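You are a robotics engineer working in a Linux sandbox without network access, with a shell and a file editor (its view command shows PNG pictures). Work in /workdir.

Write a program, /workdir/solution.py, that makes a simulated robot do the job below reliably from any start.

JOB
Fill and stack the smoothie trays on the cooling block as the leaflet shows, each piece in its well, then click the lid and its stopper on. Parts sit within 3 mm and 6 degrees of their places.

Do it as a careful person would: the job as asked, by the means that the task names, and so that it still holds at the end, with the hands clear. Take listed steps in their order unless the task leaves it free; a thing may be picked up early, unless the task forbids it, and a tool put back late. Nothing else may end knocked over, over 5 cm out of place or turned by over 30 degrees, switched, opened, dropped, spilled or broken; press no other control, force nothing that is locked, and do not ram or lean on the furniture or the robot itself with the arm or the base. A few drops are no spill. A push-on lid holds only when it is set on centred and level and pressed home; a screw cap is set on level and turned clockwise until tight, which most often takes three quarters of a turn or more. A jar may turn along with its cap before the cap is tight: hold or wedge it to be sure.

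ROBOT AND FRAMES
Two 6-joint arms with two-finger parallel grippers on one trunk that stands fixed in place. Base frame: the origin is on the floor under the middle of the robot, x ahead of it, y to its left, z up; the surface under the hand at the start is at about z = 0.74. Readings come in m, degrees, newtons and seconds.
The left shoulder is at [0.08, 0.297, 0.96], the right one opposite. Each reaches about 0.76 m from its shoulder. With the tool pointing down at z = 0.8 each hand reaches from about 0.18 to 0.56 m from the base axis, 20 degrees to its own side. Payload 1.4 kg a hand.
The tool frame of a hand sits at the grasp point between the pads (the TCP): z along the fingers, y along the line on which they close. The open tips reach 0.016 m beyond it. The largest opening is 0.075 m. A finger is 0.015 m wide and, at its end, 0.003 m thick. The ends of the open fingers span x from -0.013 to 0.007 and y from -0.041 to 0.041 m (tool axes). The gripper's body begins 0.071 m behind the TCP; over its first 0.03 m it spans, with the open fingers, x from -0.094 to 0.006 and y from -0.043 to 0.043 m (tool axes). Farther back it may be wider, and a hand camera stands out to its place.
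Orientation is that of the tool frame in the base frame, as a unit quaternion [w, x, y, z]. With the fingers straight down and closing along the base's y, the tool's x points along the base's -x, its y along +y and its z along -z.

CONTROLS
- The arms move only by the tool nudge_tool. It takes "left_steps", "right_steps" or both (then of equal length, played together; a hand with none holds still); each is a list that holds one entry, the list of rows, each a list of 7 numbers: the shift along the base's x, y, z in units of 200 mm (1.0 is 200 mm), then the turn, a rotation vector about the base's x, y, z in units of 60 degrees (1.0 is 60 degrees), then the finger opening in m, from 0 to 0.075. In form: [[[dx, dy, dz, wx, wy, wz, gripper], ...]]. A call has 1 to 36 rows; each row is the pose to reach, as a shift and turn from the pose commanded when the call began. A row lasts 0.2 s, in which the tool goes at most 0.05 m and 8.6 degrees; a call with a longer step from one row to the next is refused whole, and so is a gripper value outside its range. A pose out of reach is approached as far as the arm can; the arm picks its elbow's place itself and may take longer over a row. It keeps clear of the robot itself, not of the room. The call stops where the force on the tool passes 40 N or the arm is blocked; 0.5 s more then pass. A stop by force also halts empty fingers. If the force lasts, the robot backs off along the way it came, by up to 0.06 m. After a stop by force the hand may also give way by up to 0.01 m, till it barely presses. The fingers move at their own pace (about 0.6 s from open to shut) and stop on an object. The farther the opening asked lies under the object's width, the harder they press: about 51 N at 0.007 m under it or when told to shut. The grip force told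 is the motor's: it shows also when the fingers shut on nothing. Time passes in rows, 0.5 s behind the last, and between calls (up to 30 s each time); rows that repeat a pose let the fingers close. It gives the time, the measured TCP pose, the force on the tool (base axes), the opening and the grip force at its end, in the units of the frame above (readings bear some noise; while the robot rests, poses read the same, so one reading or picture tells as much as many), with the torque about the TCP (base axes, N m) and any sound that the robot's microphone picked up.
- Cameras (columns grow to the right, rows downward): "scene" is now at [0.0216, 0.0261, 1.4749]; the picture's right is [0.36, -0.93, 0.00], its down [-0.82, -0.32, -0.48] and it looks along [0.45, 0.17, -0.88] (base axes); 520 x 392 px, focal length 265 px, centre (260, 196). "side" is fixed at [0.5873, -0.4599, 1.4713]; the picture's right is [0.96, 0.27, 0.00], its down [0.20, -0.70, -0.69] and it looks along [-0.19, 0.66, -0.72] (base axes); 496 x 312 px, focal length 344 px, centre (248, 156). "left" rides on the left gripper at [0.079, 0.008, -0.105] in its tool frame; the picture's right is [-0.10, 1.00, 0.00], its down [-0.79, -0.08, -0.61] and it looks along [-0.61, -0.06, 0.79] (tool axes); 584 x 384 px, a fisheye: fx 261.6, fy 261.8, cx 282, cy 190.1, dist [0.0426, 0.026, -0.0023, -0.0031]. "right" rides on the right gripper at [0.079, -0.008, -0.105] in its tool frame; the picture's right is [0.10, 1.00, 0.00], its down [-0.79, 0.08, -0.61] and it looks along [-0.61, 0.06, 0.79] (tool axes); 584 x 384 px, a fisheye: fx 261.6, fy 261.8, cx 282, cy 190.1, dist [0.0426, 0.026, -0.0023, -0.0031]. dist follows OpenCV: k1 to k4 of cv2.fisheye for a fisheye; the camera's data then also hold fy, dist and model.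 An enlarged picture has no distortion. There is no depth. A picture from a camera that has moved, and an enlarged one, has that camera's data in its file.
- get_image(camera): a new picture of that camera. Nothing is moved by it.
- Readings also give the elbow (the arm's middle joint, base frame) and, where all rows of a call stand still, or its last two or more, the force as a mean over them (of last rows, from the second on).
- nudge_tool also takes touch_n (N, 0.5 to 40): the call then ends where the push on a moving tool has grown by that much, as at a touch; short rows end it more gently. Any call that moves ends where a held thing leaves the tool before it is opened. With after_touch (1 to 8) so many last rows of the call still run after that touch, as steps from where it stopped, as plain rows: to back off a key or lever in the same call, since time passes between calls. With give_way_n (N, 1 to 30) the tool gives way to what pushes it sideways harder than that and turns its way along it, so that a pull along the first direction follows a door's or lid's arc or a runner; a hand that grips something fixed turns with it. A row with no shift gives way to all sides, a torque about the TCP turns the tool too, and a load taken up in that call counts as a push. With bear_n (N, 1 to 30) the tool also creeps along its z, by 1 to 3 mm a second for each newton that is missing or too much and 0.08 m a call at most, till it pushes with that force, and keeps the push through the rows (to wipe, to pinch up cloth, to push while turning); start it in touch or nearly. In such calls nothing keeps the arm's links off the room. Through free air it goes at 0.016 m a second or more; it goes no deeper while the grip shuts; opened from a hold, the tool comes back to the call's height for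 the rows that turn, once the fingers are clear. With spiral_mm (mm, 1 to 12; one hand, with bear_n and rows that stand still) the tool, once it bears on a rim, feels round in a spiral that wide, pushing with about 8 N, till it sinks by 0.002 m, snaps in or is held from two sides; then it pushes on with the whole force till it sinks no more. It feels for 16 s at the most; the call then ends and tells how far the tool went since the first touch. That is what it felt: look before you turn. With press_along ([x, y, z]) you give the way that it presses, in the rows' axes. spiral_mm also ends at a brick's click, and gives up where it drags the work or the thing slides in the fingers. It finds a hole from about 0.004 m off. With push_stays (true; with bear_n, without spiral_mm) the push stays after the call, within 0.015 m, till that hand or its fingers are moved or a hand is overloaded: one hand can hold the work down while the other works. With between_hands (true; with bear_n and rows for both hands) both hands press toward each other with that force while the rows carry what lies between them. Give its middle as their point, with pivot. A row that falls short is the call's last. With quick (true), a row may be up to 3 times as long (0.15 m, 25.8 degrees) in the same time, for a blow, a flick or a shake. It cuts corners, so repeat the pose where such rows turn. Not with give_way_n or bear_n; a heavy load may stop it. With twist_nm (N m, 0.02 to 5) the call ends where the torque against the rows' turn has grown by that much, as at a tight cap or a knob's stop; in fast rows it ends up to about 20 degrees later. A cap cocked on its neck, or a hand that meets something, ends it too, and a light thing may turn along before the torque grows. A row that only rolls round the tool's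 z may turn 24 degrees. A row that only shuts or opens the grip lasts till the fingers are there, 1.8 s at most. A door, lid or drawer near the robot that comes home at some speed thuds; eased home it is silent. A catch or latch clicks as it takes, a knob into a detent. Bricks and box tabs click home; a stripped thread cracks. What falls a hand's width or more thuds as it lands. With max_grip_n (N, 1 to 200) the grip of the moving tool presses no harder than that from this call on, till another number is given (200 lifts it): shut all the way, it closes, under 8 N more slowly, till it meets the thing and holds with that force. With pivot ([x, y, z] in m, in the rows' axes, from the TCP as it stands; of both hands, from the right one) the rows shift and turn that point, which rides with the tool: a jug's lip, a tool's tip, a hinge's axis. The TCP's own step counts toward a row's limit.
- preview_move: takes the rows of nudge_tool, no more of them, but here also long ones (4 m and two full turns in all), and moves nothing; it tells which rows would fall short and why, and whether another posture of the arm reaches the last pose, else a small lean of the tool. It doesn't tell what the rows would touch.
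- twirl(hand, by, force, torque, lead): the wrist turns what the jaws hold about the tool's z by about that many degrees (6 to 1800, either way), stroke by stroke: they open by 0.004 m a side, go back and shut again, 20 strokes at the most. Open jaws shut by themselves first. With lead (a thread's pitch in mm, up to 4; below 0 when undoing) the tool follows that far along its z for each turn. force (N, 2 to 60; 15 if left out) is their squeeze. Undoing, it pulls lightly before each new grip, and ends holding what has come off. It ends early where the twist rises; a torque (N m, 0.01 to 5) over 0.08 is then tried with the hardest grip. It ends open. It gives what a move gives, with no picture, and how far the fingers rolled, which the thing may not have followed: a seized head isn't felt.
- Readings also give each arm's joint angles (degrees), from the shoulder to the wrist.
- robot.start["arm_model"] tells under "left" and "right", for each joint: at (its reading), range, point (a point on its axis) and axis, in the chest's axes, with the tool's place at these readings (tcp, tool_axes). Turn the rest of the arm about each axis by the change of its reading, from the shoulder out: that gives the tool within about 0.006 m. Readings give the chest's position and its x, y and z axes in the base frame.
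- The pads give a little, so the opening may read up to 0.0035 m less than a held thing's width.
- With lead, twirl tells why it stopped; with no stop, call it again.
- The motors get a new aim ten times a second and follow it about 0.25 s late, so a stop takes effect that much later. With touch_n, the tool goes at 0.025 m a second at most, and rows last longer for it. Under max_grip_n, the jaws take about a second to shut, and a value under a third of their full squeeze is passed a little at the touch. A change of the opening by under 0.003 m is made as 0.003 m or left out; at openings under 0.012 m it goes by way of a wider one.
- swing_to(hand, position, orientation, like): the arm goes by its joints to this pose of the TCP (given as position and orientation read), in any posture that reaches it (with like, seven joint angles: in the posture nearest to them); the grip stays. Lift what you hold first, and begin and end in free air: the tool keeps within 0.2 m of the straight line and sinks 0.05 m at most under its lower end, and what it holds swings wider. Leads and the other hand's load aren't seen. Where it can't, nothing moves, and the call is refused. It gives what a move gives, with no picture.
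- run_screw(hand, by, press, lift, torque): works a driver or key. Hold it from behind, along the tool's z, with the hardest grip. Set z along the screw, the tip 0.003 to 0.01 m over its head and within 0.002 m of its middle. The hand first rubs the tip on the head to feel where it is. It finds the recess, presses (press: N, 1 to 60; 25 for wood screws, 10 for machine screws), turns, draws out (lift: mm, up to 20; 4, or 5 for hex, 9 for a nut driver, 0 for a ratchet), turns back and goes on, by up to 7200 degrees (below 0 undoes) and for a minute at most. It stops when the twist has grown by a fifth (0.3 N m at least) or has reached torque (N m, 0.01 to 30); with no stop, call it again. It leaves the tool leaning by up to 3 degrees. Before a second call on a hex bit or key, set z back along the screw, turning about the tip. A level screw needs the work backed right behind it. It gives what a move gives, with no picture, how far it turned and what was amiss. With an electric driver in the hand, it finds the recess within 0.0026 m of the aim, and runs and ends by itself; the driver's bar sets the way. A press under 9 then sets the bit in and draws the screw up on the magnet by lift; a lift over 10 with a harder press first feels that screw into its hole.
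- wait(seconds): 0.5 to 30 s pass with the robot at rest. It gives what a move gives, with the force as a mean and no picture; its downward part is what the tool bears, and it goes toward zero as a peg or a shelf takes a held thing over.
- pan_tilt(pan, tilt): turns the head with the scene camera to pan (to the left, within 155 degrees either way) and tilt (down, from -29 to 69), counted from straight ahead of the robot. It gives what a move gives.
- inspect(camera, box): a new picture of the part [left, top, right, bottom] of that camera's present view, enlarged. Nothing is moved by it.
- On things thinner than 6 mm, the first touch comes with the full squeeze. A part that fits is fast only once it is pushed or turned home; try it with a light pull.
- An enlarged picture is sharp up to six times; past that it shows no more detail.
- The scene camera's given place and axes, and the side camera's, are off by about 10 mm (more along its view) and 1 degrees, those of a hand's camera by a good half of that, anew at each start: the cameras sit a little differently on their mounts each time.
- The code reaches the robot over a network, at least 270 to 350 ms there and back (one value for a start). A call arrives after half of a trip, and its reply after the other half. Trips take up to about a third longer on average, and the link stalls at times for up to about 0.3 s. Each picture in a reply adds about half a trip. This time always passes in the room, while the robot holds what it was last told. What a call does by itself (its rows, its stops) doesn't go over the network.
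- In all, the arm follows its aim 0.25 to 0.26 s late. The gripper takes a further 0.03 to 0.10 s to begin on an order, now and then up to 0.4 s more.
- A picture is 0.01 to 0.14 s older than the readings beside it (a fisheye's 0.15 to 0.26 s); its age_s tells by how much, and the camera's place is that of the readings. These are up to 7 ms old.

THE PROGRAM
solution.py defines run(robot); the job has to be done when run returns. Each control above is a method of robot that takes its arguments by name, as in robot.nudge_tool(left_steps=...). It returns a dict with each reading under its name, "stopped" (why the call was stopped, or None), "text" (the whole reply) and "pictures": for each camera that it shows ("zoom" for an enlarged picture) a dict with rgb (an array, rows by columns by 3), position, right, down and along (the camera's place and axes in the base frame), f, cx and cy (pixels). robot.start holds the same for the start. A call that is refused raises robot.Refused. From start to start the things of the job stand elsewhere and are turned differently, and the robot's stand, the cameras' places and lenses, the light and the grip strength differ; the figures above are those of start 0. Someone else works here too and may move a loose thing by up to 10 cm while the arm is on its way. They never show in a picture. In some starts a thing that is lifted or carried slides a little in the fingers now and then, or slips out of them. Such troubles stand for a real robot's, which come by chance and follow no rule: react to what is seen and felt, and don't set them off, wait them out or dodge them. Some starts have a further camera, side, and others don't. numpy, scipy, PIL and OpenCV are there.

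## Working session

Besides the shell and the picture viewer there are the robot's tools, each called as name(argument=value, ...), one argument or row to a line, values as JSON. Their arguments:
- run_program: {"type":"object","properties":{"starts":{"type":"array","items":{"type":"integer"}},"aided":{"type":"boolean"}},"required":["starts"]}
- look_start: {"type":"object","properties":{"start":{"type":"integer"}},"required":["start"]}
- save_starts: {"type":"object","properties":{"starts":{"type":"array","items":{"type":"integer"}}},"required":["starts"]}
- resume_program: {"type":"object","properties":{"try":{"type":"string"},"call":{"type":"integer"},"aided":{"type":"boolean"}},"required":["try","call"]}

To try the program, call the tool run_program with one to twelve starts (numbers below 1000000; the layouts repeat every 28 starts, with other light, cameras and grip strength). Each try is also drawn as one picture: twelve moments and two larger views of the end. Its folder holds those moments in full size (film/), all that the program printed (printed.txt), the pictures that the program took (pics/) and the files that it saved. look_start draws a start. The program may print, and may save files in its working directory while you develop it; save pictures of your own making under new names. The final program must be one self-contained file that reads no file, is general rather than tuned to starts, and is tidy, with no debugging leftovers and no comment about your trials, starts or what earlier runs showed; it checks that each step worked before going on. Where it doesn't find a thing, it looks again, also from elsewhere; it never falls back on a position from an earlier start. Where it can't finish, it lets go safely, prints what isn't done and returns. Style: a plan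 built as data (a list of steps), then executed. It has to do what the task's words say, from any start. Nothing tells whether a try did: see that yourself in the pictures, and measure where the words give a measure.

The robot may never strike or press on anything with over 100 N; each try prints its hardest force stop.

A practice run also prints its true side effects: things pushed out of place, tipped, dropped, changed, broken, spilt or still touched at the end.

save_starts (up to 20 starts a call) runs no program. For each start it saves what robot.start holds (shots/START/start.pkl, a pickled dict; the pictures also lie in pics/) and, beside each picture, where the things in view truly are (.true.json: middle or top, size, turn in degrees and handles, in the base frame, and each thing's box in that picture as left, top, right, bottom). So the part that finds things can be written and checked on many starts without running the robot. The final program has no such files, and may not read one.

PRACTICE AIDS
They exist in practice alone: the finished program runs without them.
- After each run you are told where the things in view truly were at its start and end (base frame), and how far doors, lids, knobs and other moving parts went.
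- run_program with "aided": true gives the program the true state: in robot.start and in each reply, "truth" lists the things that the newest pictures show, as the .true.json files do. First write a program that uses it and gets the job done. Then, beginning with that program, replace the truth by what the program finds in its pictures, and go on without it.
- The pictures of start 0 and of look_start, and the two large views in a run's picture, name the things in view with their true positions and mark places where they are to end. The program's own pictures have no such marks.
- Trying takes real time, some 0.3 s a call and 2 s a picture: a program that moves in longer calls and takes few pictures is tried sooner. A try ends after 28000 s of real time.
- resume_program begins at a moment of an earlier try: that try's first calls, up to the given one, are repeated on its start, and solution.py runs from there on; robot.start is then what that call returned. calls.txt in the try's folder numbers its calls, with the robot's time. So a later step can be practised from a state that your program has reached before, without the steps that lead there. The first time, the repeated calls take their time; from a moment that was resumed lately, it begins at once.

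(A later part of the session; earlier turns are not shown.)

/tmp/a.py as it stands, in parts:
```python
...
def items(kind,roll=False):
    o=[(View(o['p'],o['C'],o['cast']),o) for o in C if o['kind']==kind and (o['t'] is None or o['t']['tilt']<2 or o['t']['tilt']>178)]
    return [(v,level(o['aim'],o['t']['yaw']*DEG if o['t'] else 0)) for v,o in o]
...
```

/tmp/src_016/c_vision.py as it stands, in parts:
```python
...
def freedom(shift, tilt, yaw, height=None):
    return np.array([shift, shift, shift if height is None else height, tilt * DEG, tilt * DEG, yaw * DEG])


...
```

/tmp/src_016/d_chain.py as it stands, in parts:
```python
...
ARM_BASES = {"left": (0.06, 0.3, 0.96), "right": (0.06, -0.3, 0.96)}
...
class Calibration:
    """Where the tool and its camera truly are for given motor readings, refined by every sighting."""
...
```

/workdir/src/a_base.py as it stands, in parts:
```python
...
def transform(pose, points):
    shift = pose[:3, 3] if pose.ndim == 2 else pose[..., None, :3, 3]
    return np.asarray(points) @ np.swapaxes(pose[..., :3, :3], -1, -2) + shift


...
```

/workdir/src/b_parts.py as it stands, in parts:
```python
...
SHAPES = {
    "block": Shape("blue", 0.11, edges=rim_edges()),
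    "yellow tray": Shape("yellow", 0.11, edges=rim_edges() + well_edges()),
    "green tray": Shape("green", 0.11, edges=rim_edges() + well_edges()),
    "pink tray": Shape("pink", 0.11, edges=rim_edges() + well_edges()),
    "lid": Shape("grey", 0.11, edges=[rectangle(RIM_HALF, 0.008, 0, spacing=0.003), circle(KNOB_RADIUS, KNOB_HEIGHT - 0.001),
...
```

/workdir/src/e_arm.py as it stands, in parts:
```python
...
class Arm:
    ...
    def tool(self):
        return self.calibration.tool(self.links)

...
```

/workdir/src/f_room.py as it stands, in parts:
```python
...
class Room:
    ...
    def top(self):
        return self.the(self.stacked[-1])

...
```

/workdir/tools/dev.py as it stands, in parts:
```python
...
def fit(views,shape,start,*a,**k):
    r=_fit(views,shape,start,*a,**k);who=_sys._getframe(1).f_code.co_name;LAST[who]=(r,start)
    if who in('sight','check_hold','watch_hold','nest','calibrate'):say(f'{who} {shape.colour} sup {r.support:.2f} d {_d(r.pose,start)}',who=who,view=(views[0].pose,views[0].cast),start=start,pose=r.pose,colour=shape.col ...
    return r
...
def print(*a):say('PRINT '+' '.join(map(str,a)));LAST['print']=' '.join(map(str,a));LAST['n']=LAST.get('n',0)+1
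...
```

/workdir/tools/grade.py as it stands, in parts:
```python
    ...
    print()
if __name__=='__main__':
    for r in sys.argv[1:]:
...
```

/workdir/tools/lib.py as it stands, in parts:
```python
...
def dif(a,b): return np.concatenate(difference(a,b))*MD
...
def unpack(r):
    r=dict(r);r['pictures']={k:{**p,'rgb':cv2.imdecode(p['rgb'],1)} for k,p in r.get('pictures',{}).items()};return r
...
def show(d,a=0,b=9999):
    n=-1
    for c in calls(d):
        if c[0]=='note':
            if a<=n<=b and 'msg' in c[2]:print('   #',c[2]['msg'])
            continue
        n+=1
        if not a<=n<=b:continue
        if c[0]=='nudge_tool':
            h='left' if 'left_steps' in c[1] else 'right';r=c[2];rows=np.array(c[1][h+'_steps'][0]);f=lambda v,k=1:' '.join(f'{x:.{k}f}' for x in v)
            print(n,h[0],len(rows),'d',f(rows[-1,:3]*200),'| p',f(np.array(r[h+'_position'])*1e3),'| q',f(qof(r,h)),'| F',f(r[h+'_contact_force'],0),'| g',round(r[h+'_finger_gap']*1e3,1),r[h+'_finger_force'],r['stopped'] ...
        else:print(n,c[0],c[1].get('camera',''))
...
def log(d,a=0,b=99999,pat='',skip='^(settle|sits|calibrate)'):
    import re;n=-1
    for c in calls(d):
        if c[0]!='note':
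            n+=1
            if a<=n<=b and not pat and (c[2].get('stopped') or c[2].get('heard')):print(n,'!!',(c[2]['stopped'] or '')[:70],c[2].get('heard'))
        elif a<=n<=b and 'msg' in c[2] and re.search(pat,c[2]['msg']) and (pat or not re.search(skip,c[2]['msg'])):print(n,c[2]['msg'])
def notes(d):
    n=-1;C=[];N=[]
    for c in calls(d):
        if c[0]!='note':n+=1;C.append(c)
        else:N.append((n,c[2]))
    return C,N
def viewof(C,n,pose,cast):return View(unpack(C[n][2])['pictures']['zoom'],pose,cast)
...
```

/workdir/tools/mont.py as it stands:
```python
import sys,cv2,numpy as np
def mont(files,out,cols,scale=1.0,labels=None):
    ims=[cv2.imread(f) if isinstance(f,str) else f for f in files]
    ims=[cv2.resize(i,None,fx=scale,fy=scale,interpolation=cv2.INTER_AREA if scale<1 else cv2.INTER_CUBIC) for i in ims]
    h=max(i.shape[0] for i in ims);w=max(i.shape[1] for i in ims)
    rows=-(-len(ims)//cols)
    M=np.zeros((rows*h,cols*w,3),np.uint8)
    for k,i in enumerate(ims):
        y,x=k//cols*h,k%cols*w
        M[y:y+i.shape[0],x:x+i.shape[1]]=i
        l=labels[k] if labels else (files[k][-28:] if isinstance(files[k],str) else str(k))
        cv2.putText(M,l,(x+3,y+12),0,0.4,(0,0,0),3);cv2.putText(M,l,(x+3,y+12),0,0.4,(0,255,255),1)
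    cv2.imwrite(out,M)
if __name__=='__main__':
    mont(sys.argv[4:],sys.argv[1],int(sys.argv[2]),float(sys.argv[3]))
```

```bash
cd /workdir; tools/r tools/grade.py 024
```

```text
024_start1 calls 499 t 978 snaps 0 thuds [496]
    105 yellow on block: yellow did not drop into block ,149 ,191 ,240 ,291 ,341 ,390 ,439 ,490
    498 Not done: yellow on block; date yellow (long 1); date yellow (long 2); banana yellow (midd
024_start2 calls 1325 t 2670 snaps 1 thuds [] | true 12 off 1.2/2.2 yaw 1 tilt 0 | +1-1+0 +1-1-0 +0+0+0 | seen 2.1mm 2.4deg
    101 yellow on block: yellow did not drop into block ,152 ,194 ,242 ,280 ,325 ,372 ,421
    695 green on yellow: green did not drop into yellow ,741
    1288 stopper on lid: no stopper is within reach ,1292 ,1296 ,1300 ,1304 ,1308 ,1312 ,1316 ,1320
    1324 Not done: stopper on lid
024_start5 calls 253 t 533 snaps 0 thuds []
    63 yellow on block: fingers did not get round yellow
    114 date yellow (long 1): fingers did not get round date
    128 date yellow (long 1): no steady grasp was found for date ,142
    159 date yellow (long 1): fingers did not get round date ,178
    192 date yellow (long 1): no steady grasp was found for date ,206
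    224 date yellow (long 1): fingers did not get round date
    252 Not done: date yellow (long 1); date yellow (long 2); banana yellow (middle); banana yello
024_start7 calls 517 t 1047 snaps 0 thuds []
    112 yellow on block: yellow did not drop into block ,162 ,211 ,257 ,308 ,355 ,406 ,453 ,504
    516 Not done: yellow on block; date yellow (long 1); date yellow (long 2); banana yellow (midd
024_start10 calls 1301 t 2620 snaps 2 thuds [] | true 12 off 1.2/3.0 yaw 1 tilt 0 | +1+0+0 +1+1-0 +0+0+0 | seen 2.2mm 5.3deg
    93 yellow on block: yellow did not drop into block ,131 ,174
    379 green on yellow: green did not drop into yellow ,416 ,456 ,495 ,535
    567 nut green (long 1): left arm did not get there: out of reach
    627 nut green (long 2): left arm did not get there: out of reach
    827 pink on green: pink did not drop into green ,870 ,916
    1226 stopper on lid: stopper did not click ,1249 ,1273
    1300 All steps are done.
024_start11 calls 516 t 1064 snaps 0 thuds []
    108 yellow on block: yellow did not drop into block ,155 ,202 ,252 ,301 ,352 ,403 ,452 ,503
    515 Not done: yellow on block; date yellow (long 1); date yellow (long 2); banana yellow (midd
024_start13 calls 492 t 952 snaps 0 thuds []
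    104 yellow on block: yellow did not drop into block ,152 ,201 ,249 ,296 ,344 ,392 ,436 ,479
    491 Not done: yellow on block; date yellow (long 1); date yellow (long 2); banana yellow (midd
024_start18 calls 642 t 1236 snaps 0 thuds [] | true 4 off 1.6/2.6 yaw 3 tilt 0 | +1+0+0 +94+191-46 -126+187-31 | seen 2.5mm 3.5deg
    293 green on yellow: green did not drop into yellow ,342 ,385 ,421 ,464 ,507 ,553 ,587 ,631
    641 Not done: green on yellow; nut green (long 1); nut green (long 2); apricot green (middle);
024_start21 calls 1153 t 2361 snaps 0 thuds [] | true 8 off 1.3/3.7 yaw 1 tilt 0 | -1+0+0 +0-1-0 -112+358-77 | seen 3.6mm 1.8deg
    100 yellow on block: yellow did not drop into block ,145 ,188
    336 date yellow (long 2): no steady grasp was found for date
    528 green on yellow: green did not drop into yellow ,575 ,616 ,659 ,734 ,772
    1039 banana green (round 2): fingers did not close on banana
    1067 banana green (round 2): banana is not hand as it should be
    1103 banana green (round 2): fingers did not close on banana ,1119
    1128 banana green (round 2): banana is no longer where it was
    1145 banana green (round 2): fingers did not get round banana
    1152 Not done: banana green (round 2); pink on green; date pink (long 1); date pink (long 2); b
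024_start23 calls 1324 t 2820 snaps 0 thuds [] | true 12 off 3.0/4.7 yaw 1 tilt 0 | +1+1+0 +1+0-0 +0+0+0 | seen 2.5mm 2.1deg
    94 yellow on block: yellow did not drop into block
    538 date pink (long 1): left arm did not get there: out of reach
    669 date pink (long 2): fingers did not close on date
    680 date pink (long 2): left arm did not get there: out of reach ,694
    949 lid on pink: lid did not drop into pink ,987 ,1035 ,1084 ,1128 ,1172 ,1218 ,1262 ,1312
    1323 Not done: lid on pink; stopper on lid
024_start24 calls 932 t 1760 snaps 0 thuds [] | true 4 off 1.4/2.0 yaw 1 tilt 0 | +0+0+0 +100+181-46 -139+212-31 | seen 1.7mm 0.7deg
    87 yellow on block: yellow did not drop into block ,128 ,162 ,208 ,246 ,289 ,332
    585 green on yellow: green did not drop into yellow ,627 ,668 ,711 ,756 ,794 ,836 ,877 ,919
    931 Not done: green on yellow; nut green (long 1); nut green (long 2); apricot green (middle);
024_start26 calls 1308 t 2674 snaps 1 thuds [] | true 12 off 0.9/3.1 yaw 0 tilt 0 | +1+0+0 +1+0-0 +0+0+0 | seen 2.3mm 1.9deg
    101 yellow on block: yellow did not drop into block ,146 ,187
    456 green on yellow: green did not drop into yellow ,490
    759 banana green (round 2): banana is no longer where it was
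    834 pink on green: pink did not drop into green ,878
    1039 banana pink (middle): banana does not look as it did
    1271 stopper on lid: no stopper is within reach ,1275 ,1279 ,1283 ,1287 ,1291 ,1295 ,1299 ,1303
    1307 Not done: stopper on lid
```

```bash
cd /workdir && tools/r <<'E'
from lib import *
show('024_start13',62,84)
log('024_start24',50,130,pat='^nested')
log('024_start23',900,990,pat='^nested')
E
```

```text
62 inspect left
   # check_hold yellow sup 0.41 d [0.9 0.0 -0.9 0.9 0.2 0.4]
63 inspect scene
   # watch_hold yellow sup 0.58 d [-0.4 -2.7 0.8 0.6 -0.1 0.2]
   # nest blue sup 0.44 d [0.1 -0.0 -0.0 -0.0 0.0 -0.0]
64 l 10 d 13.6 2.4 -18.1 | p 485.4 105.1 807.6 | q -25.4 43.4 84.3 34.8 9.5 -28.7 | F -5 2 0 | g 2.3 54.6  
65 l 8 d -5.1 4.5 -2.6 | p 488.1 104.3 805.7 | q -25.4 43.4 85.0 33.2 9.6 -28.7 | F 1 -1 -0 | g 2.3 55.3  
66 l 7 d 5.9 -1.6 4.3 | p 489.2 105.4 805.8 | q -25.3 43.4 84.9 33.1 9.6 -28.7 | F -2 0 -2 | g 2.3 55.2  
67 l 6 d -0.1 -3.6 0.7 | p 490.1 104.7 806.0 | q -25.4 43.4 84.9 32.8 10.0 -28.7 | F -1 0 -0 | g 2.3 55.1  
   # settle 3 calls miss 1.2/2.0 off [-0.2 -1.2 0.1 0.3 0.8 0.5]
   # lowered h 11.0 miss 1.2 off [-0.2 -1.2 11.1 0.3 0.8 0.5]
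68 inspect scene
   # watch_hold yellow sup 0.59 d [-0.4 2.7 -1.3 -0.1 0.2 0.4]
69 l 7 d -9.0 -4.7 -7.1 | p 488.9 100.5 804.0 | q -25.9 43.4 85.5 31.8 10.0 -28.4 | F 2 -0 0 | g 2.3 54.8  
70 l 5 d 1.7 2.1 -0.2 | p 488.9 100.9 803.8 | q -25.9 43.4 85.5 31.8 10.0 -28.5 | F 1 0 -0 | g 2.3 54.9  
71 l 5 d 0.4 -0.0 -0.2 | p 489.7 100.7 802.4 | q -25.9 43.4 86.0 30.9 10.0 -28.5 | F 2 -1 -1 | g 2.3 54.8  
72 l 5 d 2.1 -0.8 7.1 | p 489.7 101.6 802.5 | q -25.8 43.4 86.0 31.1 10.0 -28.5 | F -1 2 -1 | g 2.3 55.1  
73 l 6 d 0.8 0.8 0.4 | p 489.5 101.8 802.6 | q -25.8 43.4 85.9 31.2 10.0 -28.5 | F -2 1 -1 | g 2.3 54.5  
74 l 5 d 4.5 -1.9 1.2 | p 489.9 101.2 803.3 | q -25.8 43.4 85.7 31.4 10.1 -28.5 | F -3 2 -1 | g 2.3 55.4  
75 l 5 d -1.4 0.8 -3.9 | p 490.2 101.6 803.3 | q -25.8 43.4 85.7 31.3 10.1 -28.5 | F -0 0 -1 | g 2.3 55.3  
   # settle 7 calls miss 0.4/0.6 off [-0.1 -0.3 -0.3 0.3 0.6 0.5]
   # lowered h 0.0 miss 0.4 off [-0.1 -0.3 -0.3 0.3 0.6 0.5]
76 l 9 d -14.3 2.8 -26.4 | p 488.4 102.3 797.2 | q -25.8 44.2 85.8 31.2 10.0 -28.5 | F -4 2 4 | g 2.3 55.1  
77 inspect scene
   # watch_hold yellow sup 0.60 d [0.8 -0.9 1.3 0.0 -0.3 -0.0]
   # nested False yellow tray d [-0.6 -0.5 2.1 0.5 0.8 0.4]
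78 l 8 d 9.0 -2.6 37.8 | p 487.2 104.0 812.1 | q -25.7 44.1 81.9 37.2 10.1 -28.5 | F -2 2 -2 | g 2.3 54.4  
79 l 7 d 2.0 1.8 4.2 | p 486.3 104.6 806.6 | q -25.6 43.9 83.5 35.3 10.1 -28.7 | F 3 -2 -2 | g 2.3 55.1  
80 l 7 d -4.0 -0.9 -17.0 | p 489.1 103.1 806.0 | q -25.6 44.0 83.8 34.1 10.0 -28.6 | F 1 -2 -0 | g 2.3 55.0  
   # settle 1 calls miss 1.3/2.0 off [-0.7 -0.8 -0.5 0.8 1.5 0.6]
   # lowered h 11.0 miss 1.3 off [-0.7 -0.8 10.5 0.8 1.5 0.6]
81 inspect scene
   # watch_hold yellow sup 0.61 d [-0.4 0.2 -0.7 0.0 0.1 -0.1]
82 l 6 d 2.0 2.3 -3.3 | p 489.1 103.0 801.9 | q -25.7 44.0 84.8 32.7 10.1 -28.7 | F 2 -1 -1 | g 2.3 55.4  
83 l 6 d 8.6 -4.8 7.5 | p 490.6 101.4 802.5 | q -25.8 44.0 84.7 32.3 10.1 -28.7 | F -0 0 -1 | g 2.3 54.7  
84 l 5 d -6.3 2.4 -1.2 | p 490.5 101.5 802.5 | q -25.8 44.0 84.7 32.3 10.1 -28.7 | F -2 1 -1 | g 2.3 55.0  
71 nested False yellow tray d [0.2 0.2 2.7 2.8 -0.3 179.6]
79 nested False yellow tray d [-0.4 0.6 2.8 2.7 -0.3 179.3]
86 nested False yellow tray d [0.5 0.1 2.7 2.8 -0.4 179.6]
103 nested False yellow tray d [-1.6 0.4 2.1 2.4 -0.4 179.6]
115 nested False yellow tray d [0.6 0.7 2.9 3.0 -0.4 179.5]
127 nested False yellow tray d [0.4 0.2 2.7 2.4 -0.2 179.4]
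920 nested False lid d [2.8 0.0 1.6 0.1 0.7 -0.2]
933 nested False lid d [2.5 -0.4 2.7 0.1 1.1 -0.1]
948 nested False lid d [2.7 -0.2 2.7 0.1 1.1 -0.3]
965 nested False lid d [0.8 0.4 1.8 0.1 0.7 -0.3]
975 nested False lid d [0.5 1.1 2.9 0.3 1.1 -0.3]
986 nested False lid d [1.0 -0.4 2.3 0.3 0.8 -0.1]
```

```bash
cd /workdir && cat > tools/t8.py <<'E'
from lib import *
def dips(d,mx=6):
    C,N=notes(d);rows={}
    for n,k in N:
        m=k.get('msg','')
        if m.startswith('carried'):goal=k['goal'];hold=k['state']['held'][4]
        if m.startswith('nested') and C[n-1][0]=='nudge_tool' and C[n-1][2]['left_finger_force']>10:
            kind=m.split()[2];base={'yellow':'cooling','green':'yellow','pink':'green','lid':'pink'}[kind]
            def rel(i):
                T=C[i][2]['truth'];a=[t for t in T if kind in t['name']];b=[t for t in T if base in t['name']]
                if not a or not b:return np.full(5,np.nan)
                a,b=a[0],b[0];return np.r_[np.subtract(a['centre'],b['centre'])*1e3-[0,0,28 if kind=='yellow' else 31],(a['yaw']-b['yaw']+90)%180-90,a['tilt']]
            seen=np.array(m.split('[')[1][:-1].split(),float);seen[5]=(seen[5]+90)%180-90
            rows.setdefault((kind,m.split()[1],tuple(((goal@hold)[:2,3]-goal[:2,3]).round(2))),[]).append(np.r_[rel(n-3),rel(n),seen])
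    for k,v in rows.items():v=np.array(v);m=np.mean(v,0);print(d[9:],*k[:2],np.array(k[2]),len(v),'true',m[5:10].round(1),'sd',v.std(0)[5:7].round(1),'seen',m[10:].round(1))
if __name__=='__main__':
    for d in sorted(glob.glob(f'runs/{sys.argv[1]}_*')):dips(d[5:])
E
tools/r tools/t8.py 024; tools/r <<'E'
from lib import *
ims=[]
for d,n in(('024_start13',77),('024_start24',71),('024_start23',933),('024_start11',108),('024_start7',112),('024_start18',293)):
    C,N=notes(d)
    while not C[n][2]['pictures']:n-=1
    ims.append(unpack(C[n][2])['pictures']['zoom']['rgb'][...,::-1])
mont(ims,'v/a.png',3,1,['13','24','23','11','7','18'])
E
```

```text
1 yellow False [-0.04 -0.09] 27 true [ 0.3 -0.2  3.2  0.5  1.4] sd [1.1 1. ] seen [-0.2 -0.5  4.2  0.8  1.1  0.6]
10 yellow False [0.01 0.06] 9 true [-1.   1.1  2.6 -0.2  1.7] sd [0.8 0.6] seen [-0.1  0.6  2.5  3.3 -0.4 -0.5]
10 yellow True [0.01 0.06] 1 true [0. 0. 1. 0. 1.] sd [0. 0.] seen [ 0.3 -0.5  1.2  1.9 -0.3 -0.1]
10 green False [0.01 0.06] 15 true [-1.3  0.7  2.5 -0.3  1.5] sd [0.9 0.6] seen [-0.1  0.1  2.6 -0.   1.5 -0.3]
10 green True [0.01 0.06] 1 true [0. 0. 1. 0. 1.] sd [0. 0.] seen [ 1.3 -0.5  1.1  0.   0.7 -0.3]
10 pink False [0.01 0.06] 9 true [-0.2  0.3  1.7 -0.4  0.9] sd [0.6 0.8] seen [ 0.2  0.7  2.1  0.   1.  -0.3]
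10 pink True [0.01 0.06] 1 true [1. 0. 1. 0. 1.] sd [0. 0.] seen [ 1.  -1.   1.2 -0.1  0.6 -0.1]
10 lid True [-0. -0.] 1 true [nan nan nan nan nan] sd [nan nan] seen [ 0.9 -0.4  1.7 -0.4  0.8  0.2]
11 yellow False [-0.02 -0.09] 27 true [ 0.5 -0.4  4.4  1.   1.3] sd [1. 1.] seen [ 0.5 -0.7  4.6  0.8  0.6  0.8]
13 yellow False [-0.03 -0.09] 27 true [-0.1 -0.1  3.7  1.   1.2] sd [1.  0.7] seen [ 0.1 -0.3  4.1  0.7  0.9  0.6]
18 yellow True [-0.1  0. ] 1 true [1. 0. 2. 0. 1.] sd [0. 0.] seen [ 2.2 -0.5  0.2  1.2  0.7 -0.2]
18 green False [-0.02  0.06] 27 true [-0.3  0.6  2.9 -1.   1.7] sd [0.9 0.5] seen [ 0.8  0.4  2.7 -0.5  1.7 -0.6]
2 yellow False [-0.03 -0.09] 24 true [-0.9  0.6  3.2  0.8  1.5] sd [1.  0.6] seen [-0.2 -0.   2.5  0.9  1.   0.5]
2 yellow True [-0.03 -0.09] 1 true [-1.  0.  2.  1.  1.] sd [0. 0.] seen [ 0.3 -0.3  0.8  0.6  0.4  0.4]
2 green False [-0.06 -0.  ] 6 true [ 0.3 -0.2  2.5  0.2  1. ] sd [0.5 0.4] seen [ 0.3 -0.5  2.9  0.8  0.6  0.6]
2 green True [-0.06 -0.  ] 1 true [ 1.  0. -0.  0.  0.] sd [0. 0.] seen [0.1 0.4 0.2 0.1 0.1 0.1]
2 pink False [-0.06 -0.  ] 1 true [-2. -1.  2.  0.  2.] sd [0. 0.] seen [ 0.  -0.6  0.5  0.1  1.7  0. ]
2 pink True [-0.06 -0.  ] 1 true [0. 0. 2. 0. 1.] sd [0. 0.] seen [ 1.4 -0.8 -0.8  0.1  1.3 -0.2]
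2 lid False [-0.  0.] 2 true [nan nan nan nan nan] sd [nan nan] seen [ 2.   0.1  2.8  0.   0.6 -0.3]
2 lid True [-0.  0.] 1 true [nan nan nan nan nan] sd [nan nan] seen [ 2.2 -0.1  0.3 -0.3 -0.3  0. ]
21 yellow False [-0.03 -0.09] 6 true [-1.2  1.2  2.8  0.3  1.3] sd [1.1 1.5] seen [-0.5  0.5  2.6  0.9  1.   0.3]
21 yellow False [-0.02 -0.09] 3 true [-0.7  0.7  2.3  0.3  1. ] sd [0.5 0.5] seen [-0.5  0.2  2.6  0.9  0.8  0.4]
21 yellow True [-0.03 -0.09] 1 true [0. 0. 1. 0. 1.] sd [0. 0.] seen [-0.1  0.   0.9  0.3  0.3  0.1]
21 green False [-0.06 -0.  ] 18 true [-0.1  0.2  2.7  0.7  1.3] sd [0.7 0.9] seen [ 0.3 -0.1  3.5 -1.7  1.6  0.5]
21 green True [-0.06 -0.  ] 2 true [0.5 0.  1.  0.5 0.5] sd [0.5 0. ] seen [ 0.2  0.1  1.3 -0.4  0.6  0.3]
23 yellow False [-0.06  0.  ] 3 true [-1.3 -0.3  3.   0.   2. ] sd [0.5 0.5] seen [ 0.1 -0.3  1.   0.5  1.9 -0.2]
23 yellow True [-0.06  0.  ] 1 true [-1. -1.  2.  0.  1.] sd [0. 0.] seen [ 0.4 -0.5  0.1  0.3  1.   0. ]
23 green True [-0.06  0.01] 1 true [0. 0. 1. 0. 1.] sd [0. 0.] seen [ 0.1 -0.1  0.9 -1.3  0.8  0.3]
23 pink True [-0.06  0.  ] 1 true [ 0. -1.  1. -1.  1.] sd [0. 0.] seen [ 1.5 -0.2 -1.4  0.8  0.1 -0.3]
23 lid False [-0.  0.] 27 true [nan nan nan nan nan] sd [nan nan] seen [ 1.1  0.1  2.8  0.   0.5 -0.2]
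24 yellow False [0.01 0.06] 23 true [-0.4  0.5  2.2 -0.   1.3] sd [0.8 0.5] seen [ 0.   0.4  2.4  2.4 -0.3 -0.4]
24 yellow True [0.01 0.06] 1 true [0. 0. 1. 0. 0.] sd [0. 0.] seen [-0.5  0.2  0.6  0.8 -0.2 -0.1]
24 green False [0.01 0.06] 27 true [-0.1  0.4  2.4 -0.5  1.4] sd [1.3 0.7] seen [ 0.4  0.4  2.5  0.2  1.4 -0.4]
26 yellow False [-0.08 -0.04] 9 true [-0.3  0.3  3.3  0.9  2.4] sd [1.2 0.7] seen [ 0.6 -0.1  2.3  1.8  0.7  0.8]
26 yellow True [-0.08 -0.04] 1 true [0. 0. 2. 1. 2.] sd [0. 0.] seen [ 0.5 -0.2  0.5  1.1  0.3  0.6]
26 green False [-0.03  0.05] 6 true [-0.3  0.   2.8 -0.3  1.8] sd [0.5 0. ] seen [ 0.4  0.   2.1 -0.6  1.6 -0.6]
26 green True [-0.03  0.05] 1 true [1. 1. 2. 0. 1.] sd [0. 0.] seen [ 1.8  0.7  0.3 -0.5  0.8 -0.3]
26 pink False [-0.03  0.05] 6 true [ 0.2  0.2  2.3 -0.8  1.7] sd [0.7 0.4] seen [ 0.4  0.3  2.6 -0.6  1.4 -0.5]
26 pink True [-0.03  0.05] 1 true [ 0.  0.  1. -1.  1.] sd [0. 0.] seen [ 1.1  0.5  1.  -0.4  0.6 -0.4]
26 lid True [0. 0.] 1 true [nan nan nan nan nan] sd [nan nan] seen [ 0.   0.   1.3  0.   0.4 -0.2]
5 yellow True [-0.09  0.03] 1 true [-1.  1.  2. -1.  1.] sd [0. 0.] seen [-0.3  0.9  0.5 -0.2  1.  -0.2]
7 yellow False [-0.04  0.08] 27 true [-0.8  0.1  3.3 -0.9  2.1] sd [1.5 0.9] seen [ 0.1  0.5  2.8 -0.7  1.9 -0.8]
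```

View /workdir/v/a.png

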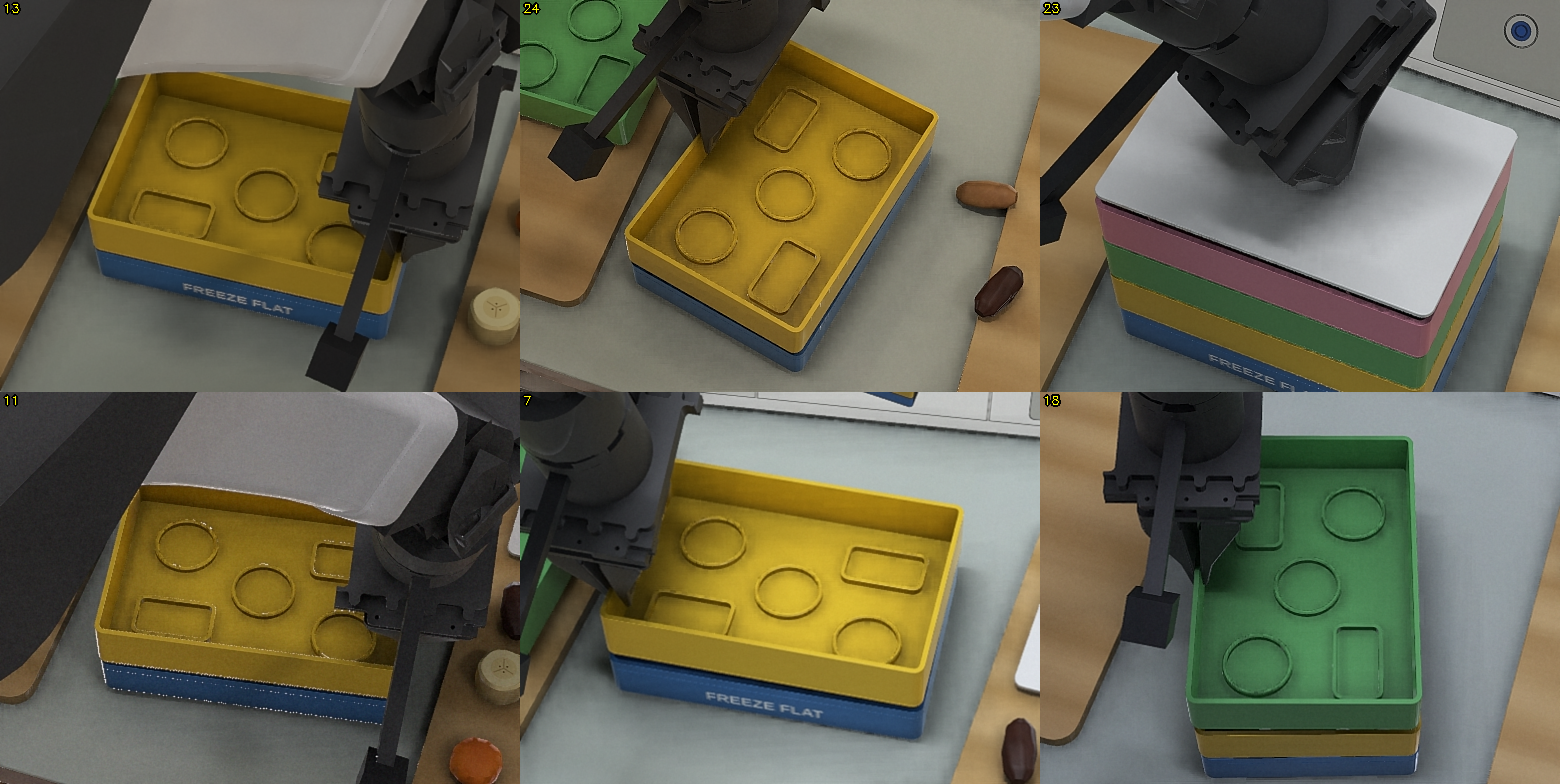

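```bash
cd /workdir && cat > tools/t9.py <<'E'
from lib import *
OPT={'free':freedom(.003,1,1.5,.002),'z.3':freedom(.003,1,1.5,.0003),'z.1':freedom(.003,1,1.5,.0001)}
ALL=[]
for d in sorted(glob.glob('runs/024_*')+glob.glob('runs/016_*')):
    C,N=notes(d[5:]);R={};cnt=9
    for n,k in N:
        m=k.get('msg','')
        if m.startswith('carried'):st=k['state'];cnt=0;kind=st['held'][1];top=[t for t in st['things'] if t[0]==st['room']['stacked'][-1]][0];cal=Calibration(ARM_BASES['left'],st['arms'][0][2]);cal.values=st['arms'][0][0]
        if k.get('who')=='check_hold':H=k['pose']
        if m.startswith('lowered'):links=k['state']['arms'][0][5]
        if k.get('who')=='watch_hold':
            cnt+=1
            if cnt!=2 or kind=='lid' or len(R.get(kind,[]))>3:continue
            T=C[n][2]['truth'];a=[t for t in T if kind[:5] in t['name']][0];b=[t for t in T if top[0][:5] in t['name']][0]
            true=np.subtract(a['centre'],b['centre'])-Z*b['size'][2]/2+top[1][:3,3];arm=cal.tool(links)@H;v=viewof(C,n,*k['view'])
            P=[arm]+[fit([v],SHAPES[kind],arm,o,.008).pose for o in OPT.values()]
            R.setdefault(kind,[]).append(np.r_[np.concatenate([transform(p,-.018*Z)-true for p in P])*1e3,dif(P[1],arm)[3:]])
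    for kind,v in R.items():ALL.append(np.mean(v,0));print(d[5:8],d[14:].ljust(2),kind[:3],len(v),' | '.join(' '.join(f'{x:4.1f}' for x in r) for r in ALL[-1].reshape(-1,3)))
print(np.mean(ALL,0),np.std(ALL,0),sep='\n')
E
tools/r tools/t9.py
```

```text
016 0  yel 1 -1.9  0.3  1.7 | -0.9 -0.1  0.8 | -1.4 -0.3  1.6 | -1.5 -0.4  1.6 |  0.2  0.2 -0.0
016 0  gre 1 -2.6  0.7  0.4 | -0.8  0.2  0.2 | -0.9  0.1  0.3 | -0.9  0.1  0.4 | -0.2 -0.2 -0.2
016 0  pin 1 -1.1  0.9  1.3 | -1.0 -0.2  0.8 | -1.2 -0.3  1.2 | -1.3 -0.4  1.3 |  0.3  0.1 -0.2
016 12 yel 1 -2.2 -1.2  2.1 | -0.8 -0.4  1.1 | -1.2 -0.8  2.0 | -1.3 -0.8  2.1 |  0.3  0.0  0.1
016 12 gre 2 -0.4  0.6  0.8 | -0.2  0.3  0.5 | -0.3  0.2  0.8 | -0.3  0.2  0.8 | -0.8  0.1 -0.2
016 3  yel 1  1.3 -0.2  0.0 |  0.6 -1.0 -0.0 |  0.5 -1.0  0.0 |  0.5 -1.0  0.0 | -0.2  0.3 -0.2
016 3  gre 1  0.4 -0.5 -0.5 | -0.3 -0.5 -0.1 | -0.1 -0.4 -0.4 | -0.0 -0.4 -0.5 | -0.0  0.2 -0.2
016 3  pin 1  0.7  0.0  0.2 | -0.2 -0.3  0.4 | -0.1 -0.2  0.2 | -0.0 -0.2  0.2 |  0.4  0.1 -0.1
016 8  yel 1  0.6 -0.9 -1.2 |  0.2 -0.4  0.3 |  0.9  0.1 -0.9 |  1.0  0.1 -1.2 |  0.1 -0.3  0.1
016 8  gre 1  0.7  0.5  0.6 | -0.7 -0.9  0.7 | -0.7 -0.9  0.6 | -0.7 -0.9  0.6 |  0.1  0.4 -0.1
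016 8  pin 2 -1.6  1.0  1.0 | -1.0 -0.1  0.8 | -1.1 -0.2  1.0 | -1.1 -0.2  1.0 |  0.0 -0.3 -0.3
024 1  yel 4 -0.9 -0.3  1.0 | -1.0 -0.1  1.0 | -1.0 -0.1  1.0 | -1.0 -0.1  1.0 | -0.2  0.4 -0.0
024 10 yel 4  1.3 -1.8 -0.7 |  0.5 -0.4 -0.0 |  0.9 -0.3 -0.6 |  0.9 -0.2 -0.7 |  0.3 -0.0 -0.1
024 10 gre 4  0.9 -0.8  0.1 |  0.3 -0.7  0.0 |  0.3 -0.7  0.1 |  0.2 -0.7  0.1 |  0.4 -0.1 -0.1
024 10 pin 4 -0.5  0.5  0.7 | -0.2  0.3  0.5 | -0.2  0.2  0.7 | -0.2  0.2  0.7 |  0.1  0.0 -0.3
024 11 yel 4 -0.5  1.2 -0.3 | -0.4 -0.1  0.2 | -0.1  0.1 -0.2 | -0.1  0.1 -0.3 |  0.1  0.2  0.1
024 13 yel 4  1.1  0.5  0.7 | -0.1 -0.0  0.5 | -0.2 -0.0  0.6 | -0.2 -0.0  0.7 |  0.2  0.1  0.1
024 18 yel 1  4.4 -4.1 -2.1 |  0.5 -0.3 -1.6 |  0.8 -0.3 -2.1 |  0.8 -0.3 -2.1 |  0.3  0.3 -0.6
024 18 gre 4  0.9 -0.2 -0.6 |  0.4  0.2 -0.4 |  0.5  0.2 -0.6 |  0.6  0.2 -0.6 |  0.6  0.1  0.0
024 2  yel 4  0.4 -0.1  0.7 |  0.4 -0.2  0.1 |  0.1 -0.4  0.6 |  0.1 -0.4  0.7 | -0.3  0.5 -0.2
024 2  gre 3  0.2  1.1  0.8 | -0.5 -0.0  0.3 | -0.8 -0.2  0.8 | -0.8 -0.2  0.8 |  0.1  0.3 -0.2
024 2  pin 1  0.9  0.1  0.0 |  0.9  0.2 -0.7 |  0.4  0.1 -0.0 |  0.3  0.1  0.0 |  0.0  0.4 -0.2
024 21 yel 4  1.2 -0.7 -0.3 | -0.0 -0.4 -0.1 |  0.1 -0.4 -0.3 |  0.1 -0.4 -0.3 | -0.0  0.3 -0.0
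024 21 gre 4  0.7  0.1  0.5 |  0.0 -0.7  0.4 | -0.0 -0.8  0.5 | -0.0 -0.8  0.5 |  0.1  0.0 -0.0
024 23 yel 2 -0.4 -1.0  0.0 | -0.4 -0.0 -0.9 | -1.0 -0.1 -0.0 | -1.0 -0.1  0.0 |  0.0  0.2 -0.1
024 23 gre 1  0.1  1.6  0.5 | -0.3  0.4 -0.1 | -0.6  0.3  0.4 | -0.7  0.3  0.5 |  0.2 -0.0 -0.1
024 23 pin 1  0.2  0.5  1.5 | -0.6 -0.0  0.7 | -1.1 -0.1  1.4 | -1.1 -0.1  1.5 |  0.2  0.2 -0.2
024 24 yel 4  0.2  0.1 -1.0 |  0.2 -0.1 -0.0 |  0.7  0.0 -0.9 |  0.7  0.0 -1.0 |  0.5 -0.1 -0.0
024 24 gre 4 -0.1  0.2  0.3 | -0.1  0.2  0.2 | -0.2  0.2  0.2 | -0.2  0.1  0.3 | -0.1  0.0  0.0
024 26 yel 4  0.0 -0.0  1.6 | -0.5 -0.1  1.0 | -0.9 -0.3  1.6 | -0.9 -0.3  1.6 | -0.0  0.3 -0.1
024 26 gre 3  0.5  0.3  0.2 |  0.5  0.1 -0.9 | -0.2 -0.1  0.1 | -0.2 -0.1  0.2 |  0.4  0.2 -0.1
024 26 pin 3  0.4 -0.1  0.6 | -0.3 -0.8  1.0 | -0.1 -0.8  0.6 | -0.0 -0.7  0.6 |  0.2  0.3 -0.1
024 5  yel 1  0.7  1.2 -3.8 |  1.1  0.2 -1.5 |  2.7  1.0 -3.7 |  2.8  1.1 -3.8 |  0.1 -0.9  0.5
024 7  yel 4  0.2 -0.6 -1.5 |  0.1  0.1 -0.4 |  0.8  0.4 -1.4 |  0.9  0.4 -1.5 |  0.6  1.4  0.5
[ 0.17 -0.03  0.16 -0.13 -0.17  0.15 -0.13 -0.17  0.16 -0.13 -0.17  0.16  0.12  0.13 -0.07]
[1.23 1.02 1.13 0.55 0.36 0.67 0.83 0.41 1.08 0.86 0.41 1.13 0.27 0.34 0.19]
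```

```bash
cd /workdir && wc -l src/* tools/* && ls
```

```text
   110 src/a_base.py
   133 src/b_parts.py
   304 src/c_vision.py
   106 src/d_chain.py
   208 src/e_arm.py
   318 src/f_room.py
   203 src/g_plan.py
   379 src/h_skills.py
    52 src/y_steps.py
     3 tools/build.py
    24 tools/col.py
    67 tools/dev.py
    41 tools/e1.py
    56 tools/e2.py
    19 tools/e3.py
     7 tools/e4.py
    18 tools/e5.py
    18 tools/e6.py
    13 tools/e7.py
    12 tools/e8.py
    18 tools/ed.py
    33 tools/grade.py
   120 tools/kin0.py
   134 tools/lib.py
    15 tools/mont.py
     3 tools/r
    11 tools/rec.py
    14 tools/summ.py
    19 tools/t1.py
    37 tools/t2.py
    35 tools/t3.py
    40 tools/t4.py
    30 tools/t5.py
    24 tools/t6.py
    24 tools/t7.py
    17 tools/t8.py
    19 tools/t9.py
    26 tools/v0.py
     6 tools/x1.py
    27 tools/x2.py
     3 tools/x3.py
  2746 total
pics
runs
shots
solution.py
src
start0
tools
v
```

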